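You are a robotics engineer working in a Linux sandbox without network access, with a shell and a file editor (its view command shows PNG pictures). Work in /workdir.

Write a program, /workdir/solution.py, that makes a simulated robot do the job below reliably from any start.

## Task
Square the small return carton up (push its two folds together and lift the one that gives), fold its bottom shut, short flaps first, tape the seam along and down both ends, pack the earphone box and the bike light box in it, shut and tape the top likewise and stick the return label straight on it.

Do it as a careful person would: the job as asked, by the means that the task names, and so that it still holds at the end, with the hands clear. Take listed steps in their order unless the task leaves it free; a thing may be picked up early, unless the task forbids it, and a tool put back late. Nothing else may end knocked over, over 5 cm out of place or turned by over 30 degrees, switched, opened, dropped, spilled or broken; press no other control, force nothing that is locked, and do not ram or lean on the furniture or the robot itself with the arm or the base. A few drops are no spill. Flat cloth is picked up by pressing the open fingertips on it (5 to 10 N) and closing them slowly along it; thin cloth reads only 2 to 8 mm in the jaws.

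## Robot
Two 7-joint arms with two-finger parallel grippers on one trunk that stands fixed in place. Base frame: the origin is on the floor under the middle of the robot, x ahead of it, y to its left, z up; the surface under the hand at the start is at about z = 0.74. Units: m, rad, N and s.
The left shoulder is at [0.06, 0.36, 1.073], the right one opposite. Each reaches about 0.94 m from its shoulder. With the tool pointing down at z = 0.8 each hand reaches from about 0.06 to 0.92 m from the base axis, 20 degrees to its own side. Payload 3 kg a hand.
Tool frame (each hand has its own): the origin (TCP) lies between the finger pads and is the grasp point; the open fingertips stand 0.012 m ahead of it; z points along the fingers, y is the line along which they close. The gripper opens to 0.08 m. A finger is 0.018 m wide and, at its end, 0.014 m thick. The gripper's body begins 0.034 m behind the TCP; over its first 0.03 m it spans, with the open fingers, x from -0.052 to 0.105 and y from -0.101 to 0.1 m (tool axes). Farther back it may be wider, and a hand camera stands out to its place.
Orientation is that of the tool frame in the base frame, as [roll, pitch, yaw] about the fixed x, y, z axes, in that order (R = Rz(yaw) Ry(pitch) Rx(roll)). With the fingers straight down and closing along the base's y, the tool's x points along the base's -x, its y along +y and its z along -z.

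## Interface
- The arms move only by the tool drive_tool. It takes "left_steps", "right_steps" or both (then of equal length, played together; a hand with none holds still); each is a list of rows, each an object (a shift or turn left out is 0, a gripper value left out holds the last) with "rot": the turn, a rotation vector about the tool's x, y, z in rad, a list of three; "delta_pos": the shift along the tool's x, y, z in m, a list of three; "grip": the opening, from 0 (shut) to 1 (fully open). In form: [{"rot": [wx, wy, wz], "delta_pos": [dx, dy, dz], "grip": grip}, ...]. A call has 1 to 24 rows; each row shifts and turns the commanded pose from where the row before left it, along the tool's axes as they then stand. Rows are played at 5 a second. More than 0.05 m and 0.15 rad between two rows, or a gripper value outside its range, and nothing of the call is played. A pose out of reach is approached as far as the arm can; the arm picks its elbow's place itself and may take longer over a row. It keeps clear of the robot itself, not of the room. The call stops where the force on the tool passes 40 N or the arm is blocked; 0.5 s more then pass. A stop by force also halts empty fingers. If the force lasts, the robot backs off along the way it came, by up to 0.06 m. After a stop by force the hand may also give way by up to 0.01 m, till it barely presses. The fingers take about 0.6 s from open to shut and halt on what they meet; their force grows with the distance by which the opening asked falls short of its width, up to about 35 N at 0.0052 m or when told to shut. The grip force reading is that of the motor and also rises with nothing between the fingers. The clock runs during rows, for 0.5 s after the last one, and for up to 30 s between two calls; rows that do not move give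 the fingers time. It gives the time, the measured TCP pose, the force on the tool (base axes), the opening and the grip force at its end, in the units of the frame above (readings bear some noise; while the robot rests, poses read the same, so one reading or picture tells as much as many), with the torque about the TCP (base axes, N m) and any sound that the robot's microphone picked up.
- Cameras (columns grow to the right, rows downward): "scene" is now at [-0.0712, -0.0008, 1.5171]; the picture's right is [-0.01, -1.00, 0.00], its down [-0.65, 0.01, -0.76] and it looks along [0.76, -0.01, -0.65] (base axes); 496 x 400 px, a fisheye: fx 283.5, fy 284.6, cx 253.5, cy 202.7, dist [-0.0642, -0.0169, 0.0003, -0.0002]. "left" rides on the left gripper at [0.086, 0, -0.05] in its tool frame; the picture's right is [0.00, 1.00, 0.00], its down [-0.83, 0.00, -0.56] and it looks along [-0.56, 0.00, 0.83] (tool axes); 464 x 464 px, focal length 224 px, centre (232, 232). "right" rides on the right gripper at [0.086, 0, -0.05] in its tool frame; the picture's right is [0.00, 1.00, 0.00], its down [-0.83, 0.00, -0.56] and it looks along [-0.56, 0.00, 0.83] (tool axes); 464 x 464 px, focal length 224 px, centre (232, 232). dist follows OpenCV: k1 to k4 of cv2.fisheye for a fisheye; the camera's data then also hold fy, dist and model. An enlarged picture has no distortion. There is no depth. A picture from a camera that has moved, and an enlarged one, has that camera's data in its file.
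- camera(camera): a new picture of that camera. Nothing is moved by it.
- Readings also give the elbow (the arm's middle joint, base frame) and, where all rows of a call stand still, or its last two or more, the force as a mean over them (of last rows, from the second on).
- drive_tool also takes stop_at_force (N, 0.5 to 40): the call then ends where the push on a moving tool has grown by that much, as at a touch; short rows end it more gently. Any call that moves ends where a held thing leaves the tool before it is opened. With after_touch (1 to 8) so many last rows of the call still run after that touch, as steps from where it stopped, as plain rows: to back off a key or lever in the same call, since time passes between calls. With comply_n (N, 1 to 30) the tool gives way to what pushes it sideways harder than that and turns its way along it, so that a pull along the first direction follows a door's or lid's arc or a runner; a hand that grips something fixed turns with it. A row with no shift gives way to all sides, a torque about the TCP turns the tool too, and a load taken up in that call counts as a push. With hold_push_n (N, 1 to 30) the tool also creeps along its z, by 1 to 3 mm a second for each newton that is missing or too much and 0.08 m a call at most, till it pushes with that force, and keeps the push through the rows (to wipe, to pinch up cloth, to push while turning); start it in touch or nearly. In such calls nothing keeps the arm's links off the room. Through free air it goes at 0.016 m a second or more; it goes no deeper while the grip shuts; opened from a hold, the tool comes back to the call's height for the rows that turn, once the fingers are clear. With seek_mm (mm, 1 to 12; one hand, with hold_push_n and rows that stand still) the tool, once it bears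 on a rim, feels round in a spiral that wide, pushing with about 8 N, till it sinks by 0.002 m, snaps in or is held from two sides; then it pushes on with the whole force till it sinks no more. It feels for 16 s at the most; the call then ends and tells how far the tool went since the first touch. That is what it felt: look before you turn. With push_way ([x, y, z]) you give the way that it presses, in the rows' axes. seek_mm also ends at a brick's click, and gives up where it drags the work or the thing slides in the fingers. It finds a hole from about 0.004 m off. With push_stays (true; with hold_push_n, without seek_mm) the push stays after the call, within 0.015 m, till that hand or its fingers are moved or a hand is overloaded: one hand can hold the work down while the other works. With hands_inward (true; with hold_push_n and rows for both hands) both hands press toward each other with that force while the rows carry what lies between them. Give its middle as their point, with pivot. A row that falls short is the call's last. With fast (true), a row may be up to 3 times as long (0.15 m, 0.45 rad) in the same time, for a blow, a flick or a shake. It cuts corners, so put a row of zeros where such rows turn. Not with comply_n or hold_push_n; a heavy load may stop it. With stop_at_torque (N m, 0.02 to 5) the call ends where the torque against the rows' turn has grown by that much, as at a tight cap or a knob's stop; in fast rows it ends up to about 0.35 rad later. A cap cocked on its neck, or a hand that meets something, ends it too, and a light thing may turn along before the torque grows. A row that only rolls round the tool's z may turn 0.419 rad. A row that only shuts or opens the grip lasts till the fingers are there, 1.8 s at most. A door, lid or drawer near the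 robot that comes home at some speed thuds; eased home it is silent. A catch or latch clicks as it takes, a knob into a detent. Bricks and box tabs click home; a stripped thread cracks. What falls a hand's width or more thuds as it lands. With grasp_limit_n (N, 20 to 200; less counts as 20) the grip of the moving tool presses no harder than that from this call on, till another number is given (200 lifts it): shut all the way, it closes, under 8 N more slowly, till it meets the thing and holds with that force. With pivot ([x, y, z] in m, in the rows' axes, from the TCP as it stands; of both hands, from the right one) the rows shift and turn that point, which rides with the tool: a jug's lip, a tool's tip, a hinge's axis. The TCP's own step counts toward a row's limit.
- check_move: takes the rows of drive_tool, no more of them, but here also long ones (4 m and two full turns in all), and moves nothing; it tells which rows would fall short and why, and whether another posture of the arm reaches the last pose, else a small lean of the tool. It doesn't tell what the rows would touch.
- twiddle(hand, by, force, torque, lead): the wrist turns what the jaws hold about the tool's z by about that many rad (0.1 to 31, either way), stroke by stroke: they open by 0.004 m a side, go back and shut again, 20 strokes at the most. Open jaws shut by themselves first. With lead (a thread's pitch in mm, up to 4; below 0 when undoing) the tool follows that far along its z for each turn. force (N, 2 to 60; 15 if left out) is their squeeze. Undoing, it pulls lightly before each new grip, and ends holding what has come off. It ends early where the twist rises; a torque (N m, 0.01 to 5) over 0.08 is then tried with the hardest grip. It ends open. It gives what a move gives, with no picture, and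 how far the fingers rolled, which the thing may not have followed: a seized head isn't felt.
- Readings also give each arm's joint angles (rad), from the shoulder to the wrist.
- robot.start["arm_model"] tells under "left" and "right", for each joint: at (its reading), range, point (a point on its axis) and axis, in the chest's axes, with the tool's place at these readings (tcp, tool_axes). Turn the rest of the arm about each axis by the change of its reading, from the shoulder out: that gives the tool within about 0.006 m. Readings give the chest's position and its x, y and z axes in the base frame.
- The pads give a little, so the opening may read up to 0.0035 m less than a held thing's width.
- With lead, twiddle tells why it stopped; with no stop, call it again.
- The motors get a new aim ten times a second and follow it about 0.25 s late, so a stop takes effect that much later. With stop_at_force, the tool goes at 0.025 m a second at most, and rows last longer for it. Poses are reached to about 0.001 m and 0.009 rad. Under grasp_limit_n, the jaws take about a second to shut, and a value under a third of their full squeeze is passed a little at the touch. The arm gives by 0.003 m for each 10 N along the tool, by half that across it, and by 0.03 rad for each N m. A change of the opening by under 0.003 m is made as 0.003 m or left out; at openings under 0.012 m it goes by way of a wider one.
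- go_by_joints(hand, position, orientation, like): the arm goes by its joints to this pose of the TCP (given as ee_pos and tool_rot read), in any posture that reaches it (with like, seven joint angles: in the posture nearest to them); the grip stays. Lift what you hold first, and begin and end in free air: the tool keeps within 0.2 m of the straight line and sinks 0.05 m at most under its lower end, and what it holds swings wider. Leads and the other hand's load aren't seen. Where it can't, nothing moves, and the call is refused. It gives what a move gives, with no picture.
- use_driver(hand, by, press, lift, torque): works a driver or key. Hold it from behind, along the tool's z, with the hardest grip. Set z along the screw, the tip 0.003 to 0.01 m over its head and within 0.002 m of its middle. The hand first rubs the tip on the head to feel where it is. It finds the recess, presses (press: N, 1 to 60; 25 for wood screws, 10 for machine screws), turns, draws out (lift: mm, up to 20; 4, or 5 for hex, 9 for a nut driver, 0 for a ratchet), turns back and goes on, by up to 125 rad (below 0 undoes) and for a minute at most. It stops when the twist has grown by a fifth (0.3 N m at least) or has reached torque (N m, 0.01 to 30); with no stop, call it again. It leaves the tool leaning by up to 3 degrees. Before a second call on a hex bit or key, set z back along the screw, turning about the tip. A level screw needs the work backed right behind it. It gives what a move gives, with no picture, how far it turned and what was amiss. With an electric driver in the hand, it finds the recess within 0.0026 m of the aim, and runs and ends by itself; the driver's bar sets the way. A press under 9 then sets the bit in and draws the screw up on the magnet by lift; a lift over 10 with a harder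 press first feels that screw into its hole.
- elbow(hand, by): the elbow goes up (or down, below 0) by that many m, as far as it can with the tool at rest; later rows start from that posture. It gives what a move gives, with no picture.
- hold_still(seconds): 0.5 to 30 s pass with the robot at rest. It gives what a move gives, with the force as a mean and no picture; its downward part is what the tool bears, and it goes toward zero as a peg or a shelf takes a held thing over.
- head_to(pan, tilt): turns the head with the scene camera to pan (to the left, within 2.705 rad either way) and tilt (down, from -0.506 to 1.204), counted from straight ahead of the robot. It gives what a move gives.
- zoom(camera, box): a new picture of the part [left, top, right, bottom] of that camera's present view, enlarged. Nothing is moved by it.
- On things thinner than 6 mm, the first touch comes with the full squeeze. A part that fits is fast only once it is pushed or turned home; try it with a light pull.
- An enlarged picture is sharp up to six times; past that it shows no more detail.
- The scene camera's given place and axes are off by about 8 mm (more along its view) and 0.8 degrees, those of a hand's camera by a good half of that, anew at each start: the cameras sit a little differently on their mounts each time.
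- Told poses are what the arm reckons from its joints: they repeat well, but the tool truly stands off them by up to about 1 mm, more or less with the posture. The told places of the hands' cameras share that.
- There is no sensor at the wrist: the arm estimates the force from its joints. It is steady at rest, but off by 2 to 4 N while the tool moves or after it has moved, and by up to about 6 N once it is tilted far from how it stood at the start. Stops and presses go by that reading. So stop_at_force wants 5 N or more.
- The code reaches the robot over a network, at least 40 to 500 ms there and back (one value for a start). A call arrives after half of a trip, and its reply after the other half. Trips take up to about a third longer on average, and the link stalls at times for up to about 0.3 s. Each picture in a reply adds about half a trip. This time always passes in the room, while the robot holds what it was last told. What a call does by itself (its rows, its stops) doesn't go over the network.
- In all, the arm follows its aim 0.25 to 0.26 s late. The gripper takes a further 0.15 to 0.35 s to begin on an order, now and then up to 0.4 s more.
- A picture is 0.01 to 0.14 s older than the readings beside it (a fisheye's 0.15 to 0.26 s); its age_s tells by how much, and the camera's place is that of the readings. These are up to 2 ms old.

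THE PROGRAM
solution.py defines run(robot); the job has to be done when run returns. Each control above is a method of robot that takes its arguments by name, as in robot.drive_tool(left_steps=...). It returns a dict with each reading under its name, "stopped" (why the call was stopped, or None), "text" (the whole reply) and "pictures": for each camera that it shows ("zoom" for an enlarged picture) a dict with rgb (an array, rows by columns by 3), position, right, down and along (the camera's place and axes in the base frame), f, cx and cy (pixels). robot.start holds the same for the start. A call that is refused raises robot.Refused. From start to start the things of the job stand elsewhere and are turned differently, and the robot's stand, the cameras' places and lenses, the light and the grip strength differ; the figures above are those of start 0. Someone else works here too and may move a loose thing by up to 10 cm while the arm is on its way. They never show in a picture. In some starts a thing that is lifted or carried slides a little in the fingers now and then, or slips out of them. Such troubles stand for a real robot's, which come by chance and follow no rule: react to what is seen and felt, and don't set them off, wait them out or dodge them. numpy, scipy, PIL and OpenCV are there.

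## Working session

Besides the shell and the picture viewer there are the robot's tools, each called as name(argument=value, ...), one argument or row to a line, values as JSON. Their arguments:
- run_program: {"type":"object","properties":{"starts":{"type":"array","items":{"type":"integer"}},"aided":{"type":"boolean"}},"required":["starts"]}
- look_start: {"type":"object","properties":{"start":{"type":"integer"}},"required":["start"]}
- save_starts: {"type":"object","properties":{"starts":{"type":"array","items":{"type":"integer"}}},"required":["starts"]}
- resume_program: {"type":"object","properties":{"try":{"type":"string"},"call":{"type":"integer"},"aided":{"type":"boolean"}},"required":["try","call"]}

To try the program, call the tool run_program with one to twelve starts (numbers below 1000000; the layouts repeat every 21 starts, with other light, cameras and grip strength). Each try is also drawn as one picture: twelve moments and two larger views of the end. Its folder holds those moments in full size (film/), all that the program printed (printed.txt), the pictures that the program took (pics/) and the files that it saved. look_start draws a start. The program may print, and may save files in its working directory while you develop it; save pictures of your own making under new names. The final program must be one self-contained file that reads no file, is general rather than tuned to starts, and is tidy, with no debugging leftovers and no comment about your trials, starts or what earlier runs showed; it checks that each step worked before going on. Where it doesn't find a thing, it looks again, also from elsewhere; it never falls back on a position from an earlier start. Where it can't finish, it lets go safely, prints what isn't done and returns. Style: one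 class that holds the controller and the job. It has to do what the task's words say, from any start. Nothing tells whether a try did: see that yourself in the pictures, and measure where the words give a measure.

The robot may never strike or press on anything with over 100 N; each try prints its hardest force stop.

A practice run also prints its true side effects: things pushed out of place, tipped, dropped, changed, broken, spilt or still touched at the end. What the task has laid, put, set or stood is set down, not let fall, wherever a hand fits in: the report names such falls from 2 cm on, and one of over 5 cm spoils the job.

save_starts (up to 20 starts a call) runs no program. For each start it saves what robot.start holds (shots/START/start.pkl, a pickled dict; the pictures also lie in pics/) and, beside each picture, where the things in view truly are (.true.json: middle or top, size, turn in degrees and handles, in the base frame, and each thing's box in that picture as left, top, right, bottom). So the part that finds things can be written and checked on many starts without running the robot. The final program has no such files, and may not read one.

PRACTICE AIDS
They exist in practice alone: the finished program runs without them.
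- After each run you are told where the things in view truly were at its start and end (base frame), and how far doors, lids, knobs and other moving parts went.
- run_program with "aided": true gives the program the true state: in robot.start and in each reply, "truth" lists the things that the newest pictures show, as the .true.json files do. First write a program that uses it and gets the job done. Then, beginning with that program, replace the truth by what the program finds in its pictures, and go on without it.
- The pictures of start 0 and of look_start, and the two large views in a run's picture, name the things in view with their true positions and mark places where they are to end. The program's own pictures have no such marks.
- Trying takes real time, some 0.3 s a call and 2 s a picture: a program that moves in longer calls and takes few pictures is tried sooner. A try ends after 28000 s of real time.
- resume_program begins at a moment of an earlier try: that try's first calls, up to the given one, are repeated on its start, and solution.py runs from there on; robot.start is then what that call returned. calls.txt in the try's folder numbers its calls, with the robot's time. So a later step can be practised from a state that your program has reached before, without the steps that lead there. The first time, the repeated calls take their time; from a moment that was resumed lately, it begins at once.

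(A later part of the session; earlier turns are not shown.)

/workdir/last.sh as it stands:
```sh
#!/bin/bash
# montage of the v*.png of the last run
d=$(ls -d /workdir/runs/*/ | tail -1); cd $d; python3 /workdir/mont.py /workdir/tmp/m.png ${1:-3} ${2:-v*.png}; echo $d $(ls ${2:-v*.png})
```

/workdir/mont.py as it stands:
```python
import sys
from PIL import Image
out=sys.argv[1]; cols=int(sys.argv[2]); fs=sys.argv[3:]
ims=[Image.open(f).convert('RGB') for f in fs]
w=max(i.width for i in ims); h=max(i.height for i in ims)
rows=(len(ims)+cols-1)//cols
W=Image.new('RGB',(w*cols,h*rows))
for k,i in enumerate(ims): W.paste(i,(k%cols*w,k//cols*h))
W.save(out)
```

```bash
cd /workdir; ./last.sh 4
```

```text
/workdir/runs/038_start3/ v01_flat.png v02_pinned.png v03_open.png v04_back.png v05_away.png v06_l.png v07_press.png v08_after.png
```

View /workdir/tmp/m.png

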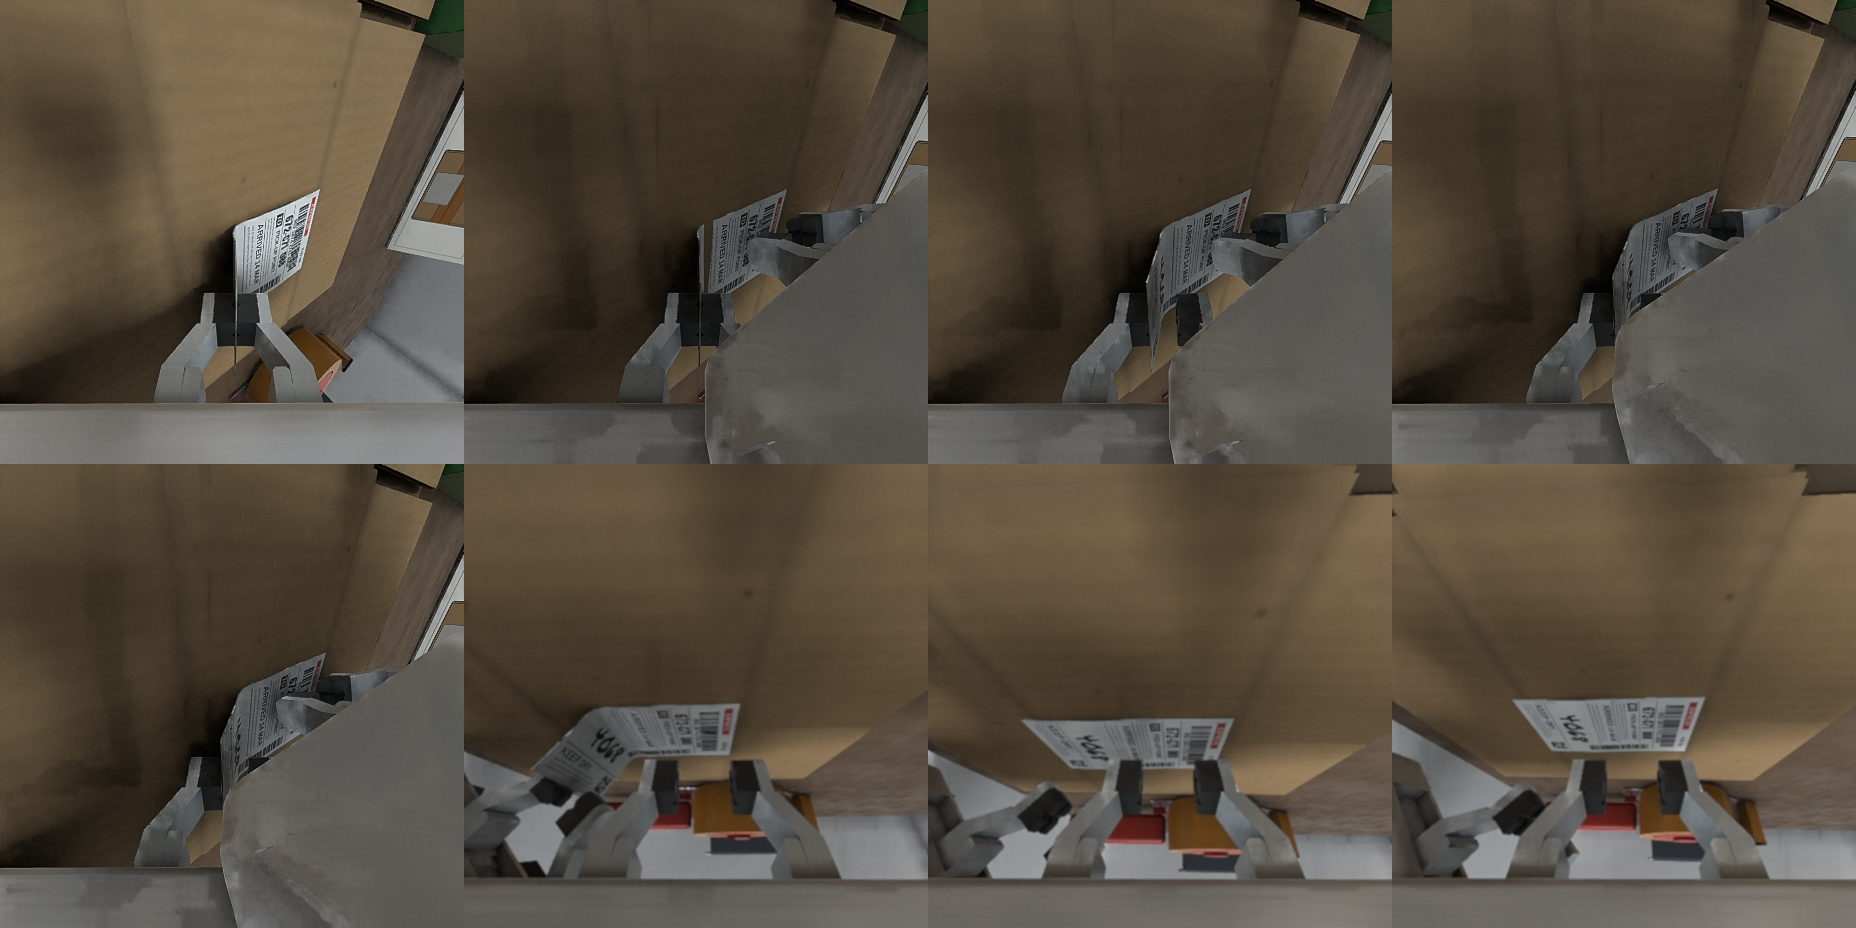

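```bash
cd /workdir; ls; cat base.py
```

```text
base.py
exp.py
exp0.py
kin.py
last.sh
mk.sh
mont.py
pics
runs
shots
solution.py
sq.py
start0
tmp
vis.py
import numpy as np
import cv2
from scipy.spatial.transform import Rotation as Rot
from PIL import Image

DOWN = np.diag([-1.0, 1.0, -1.0])
HANDS = ('left', 'right')
def V(*a): return np.array(a, float)
def Rx(d): return Rot.from_euler('x', d, degrees=True).as_matrix()
def Ry(d): return Rot.from_euler('y', d, degrees=True).as_matrix()
def Rz(d): return Rot.from_euler('z', d, degrees=True).as_matrix()
def unit(v): v = np.asarray(v, float); return v / np.linalg.norm(v)
def frame(z, y):
    z = unit(z); y = unit(np.asarray(y, float) - z * np.dot(y, z))
    return np.column_stack([np.cross(y, z), y, z])
np.set_printoptions(precision=4, suppress=True, linewidth=160)

class Base:
    def __init__(self, robot):
        self.robot = robot
        self.r = robot.start
        self.n = 0
        self.truth = {}
        self.note(robot.start)
        self.cmd = {h: (self.pos(h), self.rot(h)) for h in HANDS}
    def note(self, r):
        if 'left_ee_pos' in r: self.r = r
        self.tick = getattr(self, 'tick', 0) + 1
        for t in r.get('truth') or []:
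            self.truth[t['name'].replace('small return carton ', '').replace('small return ', '')] = dict(t, clock=self.tick)
        return r
    def pos(self, h): return np.array(self.r[h + '_ee_pos'], float)
    def rot(self, h): return Rot.from_euler('xyz', self.r[h + '_tool_rot']).as_matrix()
    def force(self, h): return np.array(self.r[h + '_ft_force'], float)
    def q(self, h): return np.array(self.r[h + '_joint angles'], float)
    def width(self, h): return self.r[h + '_grip_width']
    def st(self, tag='', hands=HANDS, q=False):
        print(f"[{self.r['clock']:.1f}] {tag}", ' | '.join(f"{h[0]} {self.pos(h)} F{self.force(h)} w{self.width(h)}" + (f" q{self.q(h).round(2)}" if q else '') for h in hands))
    def jump(self, h, p, R, like=None):
        kw = {} if like is None else {'like': [float(v) for v in like]}
        r = self.note(self.robot.go_by_joints(hand=h, position=[float(v) for v in p], orientation=[float(v) for v in Rot.from_matrix(R).as_euler('xyz')], **kw))
        self.cmd[h] = (self.pos(h), self.rot(h))
        return r
    def rows(self, paths, step=0.03, turn=0.12):
        n = max(len(w) for w in paths.values())
        cur = {h: self.cmd[h] for h in paths}
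        out = {h: [] for h in paths}
        for k in range(n):
            tg = {}
            m = 1
            for h, w in paths.items():
                e = w[min(k, len(w) - 1)]
                p = cur[h][0] if e[0] is None else np.asarray(e[0], float)
                R = cur[h][1] if len(e) < 2 or e[1] is None else e[1]
                g = e[2] if len(e) > 2 else None
                rv = Rot.from_matrix(cur[h][1].T @ R).as_rotvec()
                tg[h] = (p, R, g, rv)
                m = max(m, int(np.ceil(np.linalg.norm(p - cur[h][0]) / step - 1e-6)), int(np.ceil(np.linalg.norm(rv) / turn - 1e-6)))
            for h, (p, R, g, rv) in tg.items():
                Rc = cur[h][1]
                for i in range(m):
                    row = {'delta_pos': [float(v) for v in Rc.T @ (p - cur[h][0]) / m], 'rot': [float(v) for v in rv / m]}
                    if g is not None: row['grip'] = float(np.clip(g / 0.08, 0, 1))
                    out[h].append(row)
                    Rc = Rc @ Rot.from_rotvec(rv / m).as_matrix()
                cur[h] = (p, R)
        self.goal = cur
        return out
    def move(self, left=None, right=None, step=0.03, turn=0.12, rest=0, **kw):
        paths = {h: (w if isinstance(w, list) else [w]) for h, w in (('left', left), ('right', right)) if w is not None}
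        out = self.rows(paths, step, turn)
        for h in out: out[h] += [{'delta_pos': [0, 0, 0]}] * rest
        n = len(next(iter(out.values())))
        k = -(-n // 24); size = -(-n // k)
        for i in range(0, n, size):
            r = self.note(self.robot.drive_tool(**{h + '_steps': w[i:i + size] for h, w in out.items()}, **kw))
            if r['stopped'] or 'out of reach' in r['text']: break
        for h in out:
            self.cmd[h] = self.goal[h]
            if r['stopped'] or h+' hand out of reach' in r['text'] or 'hold_push_n' in kw or 'comply_n' in kw: self.cmd[h] = (self.pos(h), self.rot(h))
        if r['stopped'] and 'as was asked' not in r['stopped']: print('   STOP', r['clock'], r['stopped'][:160])
        extra = [l for l in r['text'].split('\n') if not l.startswith(('clock', 'left_', 'right_', 'chest', 'head', 'left joints', 'right joints', 'stop'))]
        if extra: print('    TEXT', r['clock'], [e[:200] for e in extra])
        return r
    def go(self, h, p=None, R=None, g=None, **kw): return self.move(**{h: (p, R, g)}, **kw)
    def grip(self, h, g, **kw): return self.note(self.robot.drive_tool(**{h + '_steps': [{'grip': float(g / 0.08)}]}, **kw))
    def wait(self, s): return self.note(self.robot.hold_still(seconds=s))
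    def save(self, name, pic):
        self.n += 1
        Image.fromarray(pic['rgb']).save(f'v{self.n:02d}_{name}.png')
    def snap(self, cam, name=None):
        pic = self.note(self.robot.camera(camera=cam))['pictures'][cam]
        if name: self.save(name, pic)
        self.pics = getattr(self, 'pics', {}); self.pics[cam] = pic
        return pic
    def project(self, pic, P):
        d = np.asarray(P, float) - pic['position']
        x, y, z = d @ pic['right'], d @ pic['down'], d @ pic['along']
        if pic.get('model') == 'fisheye':
            r = np.hypot(x, y); th = np.arctan2(r, z); k = pic['dist']
            s = th * (1 + k[0] * th**2 + k[1] * th**4 + k[2] * th**6 + k[3] * th**8) / np.maximum(r, 1e-9)
            return np.stack([pic['cx'] + pic['f'] * x * s, pic['cy'] + pic['fy'] * y * s], -1)
        return np.stack([pic['cx'] + pic['f'] * x / z, pic['cy'] + pic['f'] * y / z], -1)
    def zoom(self, cam, uv, s, name=None):
        W, H = (496, 400) if cam == 'scene' else (464, 464)
        u = int(np.clip(uv[0], s, W - s)); v = int(np.clip(uv[1], s, H - s))
        pic = self.note(self.robot.zoom(camera=cam, box=[u - s, v - s, u + s, v + s]))['pictures']['zoom']
        if name: self.save(name, pic)
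        return pic
    def handcam(self, h):
        R = self.rot(h)
        return dict(position=self.pos(h) + R @ V(0.086, 0, -0.05), right=R @ V(0, 1, 0), down=R @ V(-0.827, 0, -0.562), along=R @ V(-0.562, 0, 0.827), f=224, cx=232, cy=232)
    def peek(self, h, P, s, name):
        return self.zoom(h, self.project(self.handcam(h), P), s, name)
    def look_pose(self, target, dist, az, el, roll=0):
        R = Rz(az) @ Ry(-(56 - el)) @ DOWN
        al = R @ V(-0.562, 0, 0.827)
        R = Rot.from_rotvec(al * np.radians(roll)).as_matrix() @ R
        return np.array(target) - dist * al - R @ V(0.086, 0, -0.05), R
    def tr(self, tag='', cam='scene', full=False):
        if cam: self.snap(cam)
        now = max(t['clock'] or 0 for t in self.truth.values())
        T = self.truth
        ang = ' '.join(f"{k[0]}{k.split()[1][0]}={t['now']:g}" for k, t in sorted(T.items()) if 'now' in t and t['clock'] == now and (full or t['now']))
        c = T.get('inside') or T.get('carton') or {}
        print('  TR', tag, ang, 'in', c.get('top', c.get('centre')), c.get('yaw'), [(k, T[k].get('centre'), T[k].get('yaw'), T[k].get('tilt')) for k in T if 'now' not in T[k] and k != 'inside' and T[k]['clock'] == now and full])
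```

```bash
cd /workdir; cat sq.py kin.py vis.py mk.sh last.sh; ls runs
```

```text
def lean(t): return frame([0,-np.sin(np.radians(t)),-np.cos(np.radians(t))],[1,0,0])
def square(b,yc,top=90):
    tl,trr,el,er=8,-5,0.003,0.009
    zl=0.74+el+0.012*np.cos(np.radians(tl))-0.009*abs(np.sin(np.radians(tl)))
    zr=0.74+er+0.012*np.cos(np.radians(trr))-0.009*abs(np.sin(np.radians(trr)))
    b.move(left=(V(0.695,yc+0.14,0.85),lean(tl),0.055),right=(V(0.695,yc-0.275,0.87),lean(trr),0.055),step=0.04)
    b.move(left=(V(0.695,yc+0.15,zl),lean(tl)),right=(V(0.695,yc-0.275,zr),lean(trr)),step=0.02,rest=2)
    b.go('right',V(0.695,yc-0.22,zr),step=0.002,stop_at_force=6); b.st('touch')
    p0=b.cmd['right'][0].copy(); l0=b.cmd['left'][0].copy()
    d=0.018
    b.move(right=(p0+V(0,d/2,0),),left=(l0-V(0,d/2,0),),step=0.002,rest=1); b.st()
    def arc(th): 
        th=np.radians(th); t0=np.radians(2)
        return p0+V(0,0.15*(np.cos(t0)-np.cos(th)),0.15*(np.sin(th)-np.sin(t0)))
    def sq(t): return np.interp(t,[0,8,30,50],[d,d,0.004,0.0])/2
    def lp(t):
        k=np.clip((t-30)/60,0,1)
        return (l0+V(0,-sq(t)-0.002*k,0.014*k),lean(tl+np.interp(t,[0,30,90],[0,8,36])))
    ts=[3,4,5,6,8,10,12,15,18,21,24,27,30]
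    b.move(right=[(arc(t)+V(0,sq(t),0),) for t in ts],left=[lp(t) for t in ts],rest=2); b.st('30'); b.tr()
    ts=range(33,61,3)
    b.move(right=[(arc(t)+V(0,sq(t),0),) for t in ts],left=[lp(t) for t in ts],rest=2); b.st('60'); b.tr()
    ts=range(63,85,3)
    b.move(right=[(arc(t)+V(0,sq(t),0),) for t in ts],left=[lp(t) for t in ts],rest=2); b.st('90',q=True); b.tr(); b.snap('scene','90')
    return arc
import numpy as np, pickle
from scipy.spatial.transform import Rotation as Rot
from scipy.optimize import least_squares
from base import *
S=pickle.load(open('/workdir/shots/0/start.pkl','rb'))
M={h:{k:np.array(v,float) for k,v in S['arm_model'][h].items()} for h in HANDS}
CH=V(0,0,1.073)
def rod(a,t):
    K=np.array([[0,-a[2],a[1]],[a[2],0,-a[0]],[-a[1],a[0],0]]); return np.eye(3)+np.sin(t)*K+(1-np.cos(t))*K@K
def fk(h,q,full=False):
    m=M[h]; R=np.eye(3); t=np.zeros(3); pts=[]; ax=[]
    for i in range(7):
        a=m['axis'][i]/np.linalg.norm(m['axis'][i]); p=m['point'][i]
        pts.append(R@p+t+CH); ax.append(R@a)
        Ri=rod(a,q[i]-m['at'][i]); t=t+R@(p-Ri@p); R=R@Ri
    p=R@m['tcp']+t+CH; Rt=R@m['tool_axes'].T
    return (p,Rt,np.array(pts),np.array(ax)) if full else (p,Rt)
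def ik(h,p,R,q0,it=150,center=0.02):
    lo,hi=M[h]['range'][:,0],M[h]['range'][:,1]; q=np.array(q0,float)
    for k in range(it):
        pc,Rc,pts,ax=fk(h,q,True)
        e=np.r_[p-pc,0.3*Rot.from_matrix(R@Rc.T).as_rotvec()]
        if np.linalg.norm(e)<2e-4 and k>5: break
        J=np.vstack([np.cross(ax,pc-pts).T,0.3*ax.T])
        Jp=J.T@np.linalg.inv(J@J.T+1e-4*np.eye(6))
        g=-(np.clip(0.35-(hi-q),0,None)-np.clip(0.35-(q-lo),0,None))
        dq=Jp@e+(np.eye(7)-Jp@J)@g*0.5
        dq*=min(1,0.25/max(1e-9,abs(dq).max()))
        q=np.clip(q+dq,lo,hi)
    pc,Rc=fk(h,q); err=np.linalg.norm(np.r_[p-pc,0.3*Rot.from_matrix(R@Rc.T).as_rotvec()])
    return q,err,min((hi-q).min(),(q-lo).min())
HOME={'left':V(0.04,-0.46,0,2.6,0,1.0,0.03),'right':V(0.13,-0.29,0,2.44,0,1.0,0.13)}
def reach(h,p,R,q0=None,n=8):
    q=HOME[h] if q0 is None else q0
    p0,R0=fk(h,q); rv=Rot.from_matrix(R0.T@R).as_rotvec()
    for s in np.linspace(0,1,n+1)[1:]:
        q,err,mg=ik(h,p0+(np.array(p)-p0)*s,R0@Rot.from_rotvec(rv*s).as_matrix(),q,it=40 if s<1 else 200)
    return q,err,mg
if __name__=='__main__':
    print(fk('right',[0.1,0.77,0,1.25,0.01,1.28,0.1],True)[:3])
    print(fk('right',[0,0,0,0,0,0,0],True))
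    print(fk('left',[0,0,0,0,0,0,0],True))
import json, numpy as np, cv2
from PIL import Image
from base import *
def load(path):
    d=json.load(open(path.replace('.png','.json'))); d={k:(np.array(v) if isinstance(v,list) else v) for k,v in d.items()}
    d['rgb']=np.array(Image.open(path).convert('RGB')); return d
def proj(pic,P): return Base.project(None,pic,P)
def ray(pic,u,v):
    d=pic['along']+pic['right']*(u-pic['cx'])/pic['f']+pic['down']*(v-pic['cy'])/pic['f']; return d/np.linalg.norm(d)
def onz(pic,u,v,z):
    d=ray(pic,u,v); return pic['position']+d*(z-pic['position'][2])/d[2]
def tri(obs):
    A=np.zeros((3,3)); b=np.zeros(3)
    for pic,u,v in obs:
        d=ray(pic,u,v); P=np.eye(3)-np.outer(d,d); A+=P; b+=P@pic['position']
    return np.linalg.solve(A,b)
def ortho(pic,z,x0,x1,y0,y1,res=0.0005,grid=0.01):
    xs=np.arange(x1,x0,-res); ys=np.arange(y1,y0,-res)
    P=np.stack(np.broadcast_arrays(xs[:,None],ys[None,:],z),-1).astype(float)
    uv=proj(pic,P).astype(np.float32)-0.5
    im=cv2.remap(pic['rgb'],uv[...,0],uv[...,1],cv2.INTER_CUBIC)
    if grid:
        ov=im.copy()
        for x in np.arange(np.ceil(x0/grid)*grid,x1,grid):
            r=int(round((x1-x)/res)); cv2.line(ov,(0,r),(im.shape[1],r),(0,255,255),1); cv2.putText(im,'%.2f'%x,(0,r),0,0.35,(255,255,0),1)
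        for k,y in enumerate(np.arange(np.ceil(y0/grid)*grid,y1,grid)):
            c=int(round((y1-y)/res)); cv2.line(ov,(c,0),(c,im.shape[0]),(0,255,255),1); cv2.putText(im,'%.2f'%y,(c,10+10*(k%2)),0,0.35,(255,255,0),1)
        im=cv2.addWeighted(im,0.8,ov,0.2,0)
    return im
#!/bin/bash
cd /workdir; cat base.py ${1:-exp.py} > solution.py
#!/bin/bash
# montage of the v*.png of the last run
d=$(ls -d /workdir/runs/*/ | tail -1); cd $d; python3 /workdir/mont.py /workdir/tmp/m.png ${1:-3} ${2:-v*.png}; echo $d $(ls ${2:-v*.png})
002_start1
003_start3
004_start3
005_start3
006_start3
007_start3
008_start3
009_start3
010_start3
011_start3
012_start3
013_start3
014_start3
015_start3
016_start3
017_start3
018_start3
019_start3
020_start3
021_start3
022_start3
023_start3
024_start3
025_start3
026_start3
027_start3
028_start3
029_start3
030_start3
031_start3
032_start3
033_start3
034_start3
035_start3
036_start3
037_start3
038_start3
```

```bash
cd /workdir
for r in 022 023 024 025 026 029; do echo "=== $r"; awk '/^def run|^def [a-z_]+\(b/{f=1} f' runs/${r}_start3/solution.py; done
```

```text
=== 022
def run(robot):
    b=Base(robot)
    b.cmd['right']=(b.pos('right')+V(0,0,-0.002),b.rot('right'))
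    b.go('left',V(0.62,0.45,1.0),DOWN)
    p0=b.cmd['right'][0].copy(); t0=np.radians(87)
    def arc(th):
        th=np.radians(th); return p0+V(0,0.15*(np.cos(t0)-np.cos(th)),0.15*(np.sin(th)-np.sin(t0)))
    cur=87
    for t in [110,131,92]:
        ts=np.linspace(cur,t,int(abs(t-cur)/4)+2)[1:]
        b.move(right=[(arc(x),) for x in ts],rest=2); cur=t; b.st(str(t),["right"]); b.tr()
        if t==131:
            for k in range(4): b.wait(5); b.st('',['right'])
    b.go('right',arc(92)+V(0,0,0.01),step=0.003); b.go('right',arc(92)+V(0,0,0.06)); b.tr()
    b.wait(20); b.tr()
=== 023
def run(robot):
    b=Base(robot)
    c=V(0.694,0.127,0.818)
    R0=frame([1,0,0],[0,0,-1])
    b.go('right',V(0.55,0.0,1.05),DOWN,g=0.05)
    print(b.jump('right',V(0.52,0.127,0.93),R0,like=[1.32,0.72,-0.35,1.93,-1.95,1.14,1.19])['stopped']); b.st(q=True)
    b.go('right',V(0.53,0.127,0.895),R0); b.snap('right','a')
    b.go('right',V(0.589,0.127,0.895),step=0.015,rest=2); b.snap('right','b')
    b.grip('right',0,grasp_limit_n=20); b.st('pinch',['right']); print(b.r['right_finger_force']); b.tr()
    def pose(a,m,xc):
        h=0.74+0.123*np.sin(np.radians(min(a,90)))+0.0785*np.cos(np.radians(min(a,90)))+m
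        return (V(xc,0.127,h)+Ry(a)@V(-0.105,0,0.077),Ry(a)@R0)
    for a,m,xc in [(15,0.01,0.69),(30,0.03,0.68),(60,0.04,0.66),(90,0.04,0.65)]:
        b.go('right',*pose(a,m,xc),step=0.015,turn=0.07,rest=2); b.st(str(a),['right'],q=True); b.tr(full=True); b.snap('scene','s')
    b.go('right',*pose(90,0.0,0.65),step=0.008,rest=2); b.st('down',['right']); b.tr(full=True)
    b.grip('right',0.04); b.go('right',b.cmd['right'][0]+V(0,0,0.08)); b.tr(full=True); b.snap('scene','s')
=== 024
def run(robot):
    b=Base(robot)
    xc,yc,zh=0.664,0.129,0.908
    def both(out,tip,**k):
        return b.move(left=(V(xc,yc+0.11+out,zh+tip+0.012),DOWN,0.08),right=(V(xc,yc-0.11-out,zh+tip+0.012),DOWN,0.08),**k)
    b.go('right',V(0.66,-0.03,1.08))
    both(0.085,0.13); both(0.085,0.035,rest=1); b.st(q=True)
    for out,tip in [(0.04,0.035),(0.022,0.035),(0.022,0.015),(0.022,0.0035),(0.022,-0.005),(0.022,-0.012)]:
        both(out,tip,step=0.005,rest=3); b.st(str((out,tip))); b.tr()
    b.snap('scene','s'); b.snap('left','l')
    both(0.022,0.06,step=0.01,rest=2); b.tr('free')
    both(0.022,-0.012,step=0.01,rest=2); b.wait(20); b.st(); b.tr()
    both(0.022,0.06,step=0.01,rest=2); b.tr('free20')
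    both(0.022,-0.012,step=0.01,rest=2); b.wait(30); b.st(); b.tr()
    both(0.022,0.06,step=0.01,rest=2); b.tr('free50')
    b.wait(20); b.tr('later')
    both(0.085,0.13); b.snap('scene','s'); b.snap('left','l')
=== 025
def run(robot):
    b=Base(robot)
    c=V(0.663,0.135,0)
    R0=frame([0,0,-1],[-1,0,0])
    b.move(left=(V(0.55,0.42,1.1),DOWN),right=(V(0.587,0.135,1.04),R0,0.04))
    b.go('right',V(0.587,0.135,0.969),step=0.02,rest=1); b.grip('right',0,grasp_limit_n=20); b.st(q=True)
    c1=V(0.665,-0.02,0); A=72
    def pose(k,dz): return (c+(c1-c)*k+Rz(A*k)@V(-0.076,0,0.969+dz),Rz(A*k)@R0)
    b.move(right=[pose(0,0.012)]+[pose(k,0.012) for k in np.linspace(0,1,9)[1:]]+[pose(1,0)],step=0.015,turn=0.08,rest=2); b.st(q=True)
    b.grip('right',0.04); b.go('right',b.cmd['right'][0]+V(0,0,0.06)); b.tr(full=True)
    C=Rz(A-90); zh=0.912
    def hand(s,lat,tip,t=30):
        z=V(0,-s*np.sin(np.radians(t)),-np.cos(np.radians(t)))
        return (c1+C@(V(0,s*lat,zh+tip)-0.012*z),C@frame(z,[s,0,0]),0.07)
    def both(lat,tip,**k): return b.move(left=hand(1,lat,tip),right=hand(-1,lat,tip),**k)
    both(0.12,0.11); both(0.11,0.045,rest=1); b.st(q=True)
    for a in [10,20,30,40,55,70,85,90]:
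        r=np.radians(a); lat=0.075-0.045*np.sin(r)+0.0035*np.cos(r)+0.008; tip=0.045*np.cos(r)+0.0035*np.sin(r)+0.004
        res=both(lat,tip,step=0.004,rest=3); b.st(str(a)); b.tr()
        if res['stopped'] or np.linalg.norm(b.force('left'))>20: break
    b.snap('scene','s'); b.snap('left','l')
=== 026
def run(robot):
    b=Base(robot)
    C=Rz(-18); c=V(0.641,-0.092,0)+C@V(0,0.0767,0); zh=0.912
    def W(p,R): return (c+C@np.asarray(p,float),C@R)
    def flap(a,x,r=0.052):
        F=Rx(-a); return W(V(x,-0.075,zh)+F@V(0,-0.0017,r),F@frame([1,0,0],[0,-1,0]))
    b.go('right',V(0.55,-0.1,1.08),DOWN,g=0.03)
    print(b.jump('right',*flap(0,-0.17),like=[1.15,0.33,-0.3,2.33,-1.88,1.31,-0.43])['stopped']); b.st(q=True)
    t=np.radians(25); RH=frame([0,-np.sin(t),-np.cos(t)],[-1,0,0])
    def H(tip,lat=-0.013): return W(V(0,lat,0.9115+tip+0.0147),RH)+(0.08,)
    b.go('left',*H(0.12)); b.st(q=True)
    for tip in [0.03,0.01,0.0]:
        b.go('left',*H(tip),step=0.01,rest=2); b.st('H%g'%tip,['left']); b.tr()
    b.snap('left','l')
    b.go('right',*flap(0,-0.098),step=0.015,rest=1); b.snap('right','r'); b.grip('right',0,grasp_limit_n=20); b.st('pinch'); b.tr()
    for a in [10,25,35,45]:
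        b.go('right',*flap(a,-0.098),step=0.005,turn=0.06,rest=2); b.st(str(a)); print(b.r['right_torque']); b.tr()
    b.snap('right','r')
    p,R,_=H(0); b.go('left',p-0.03*R[:,2],step=0.01); b.go('left',p-0.03*R[:,2]+V(0,0,0.09),step=0.02); b.st('out'); b.tr()
    for a in [55,65]:
        b.go('right',*flap(a,-0.098),step=0.005,turn=0.06,rest=2); b.st(str(a)); print(b.r['right_torque']); b.tr()
    b.snap('right','r'); b.snap('scene','s')
=== 029
def run(robot):
    b=Base(robot)
    C=Rz(-18); c=V(0.665,-0.019,0); zh=0.912
    def W(p,R): return (c+C@np.asarray(p,float),C@R)
    def flap(a,x,r=0.052,s=-1):
        F=Rx(s*a); return W(V(x,s*0.075,zh)+F@V(0,s*0.0017,r),F@frame([1,0,0],[0,-1,0]))
    b.grip('right',0,grasp_limit_n=200); print(b.r['right_finger_force'])
    def sweep(a,gap=0):
        q=np.radians(a); r=np.interp(a,[0,90],[0.052,0.035])
        return W(V(-0.005,0.075-r*np.sin(q)+(0.0035+gap)*np.cos(q)-0.04,zh+r*np.cos(q)+(0.0035+gap)*np.sin(q)+0.012),DOWN)+(0.08,)
    p,R,g=sweep(0,0.015)
    b.go('left',p+V(0,0,0.07),R,g); b.go('left',p,R); b.st(q=True)
    for a in [20,45,65,80]:
        b.move(left=[sweep(x) for x in np.linspace(max(0,a-20),a,5)],rest=2); b.st(str(a)); b.tr()
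        if a==65: b.grip('right',0.012); b.go('right',*flap(65,-0.17),step=0.015); b.tr('released')
    b.go('left',*sweep(90,-0.005),step=0.004,rest=2); b.st('press'); b.tr(); b.snap('left','l')
    b.move(right=[(V(0.47,-0.2,1.02),b.cmd['right'][1]),(V(0.55,-0.28,1.0),DOWN)]); b.st(q=True)
    b.go('right',V(0.668,-0.279,0.87),DOWN,0.05); b.go('right',V(0.668,-0.279,0.769),step=0.02,rest=1); r=b.grip('right',0); print(r['text'])
    b.go('right',V(0.668,-0.279,0.90),step=0.02); b.st(); b.go('right',V(0.64,-0.29,1.12))
    def gp(x,z,lam): R=gunR(lam); return W(V(x,0,zh+z)-R@ROLLER,R)
    p,R=gp(0.15,0.04,-5)
    b.go('right',p+C@V(-0.03,-0.12,0),R); b.go('right',p,R); b.st(q=True); b.snap('scene','s')
    b.go('right',*gp(0.145,-0.05,-20),step=0.015,rest=2); b.st(q=True); b.snap('scene','s'); b.tr()
```

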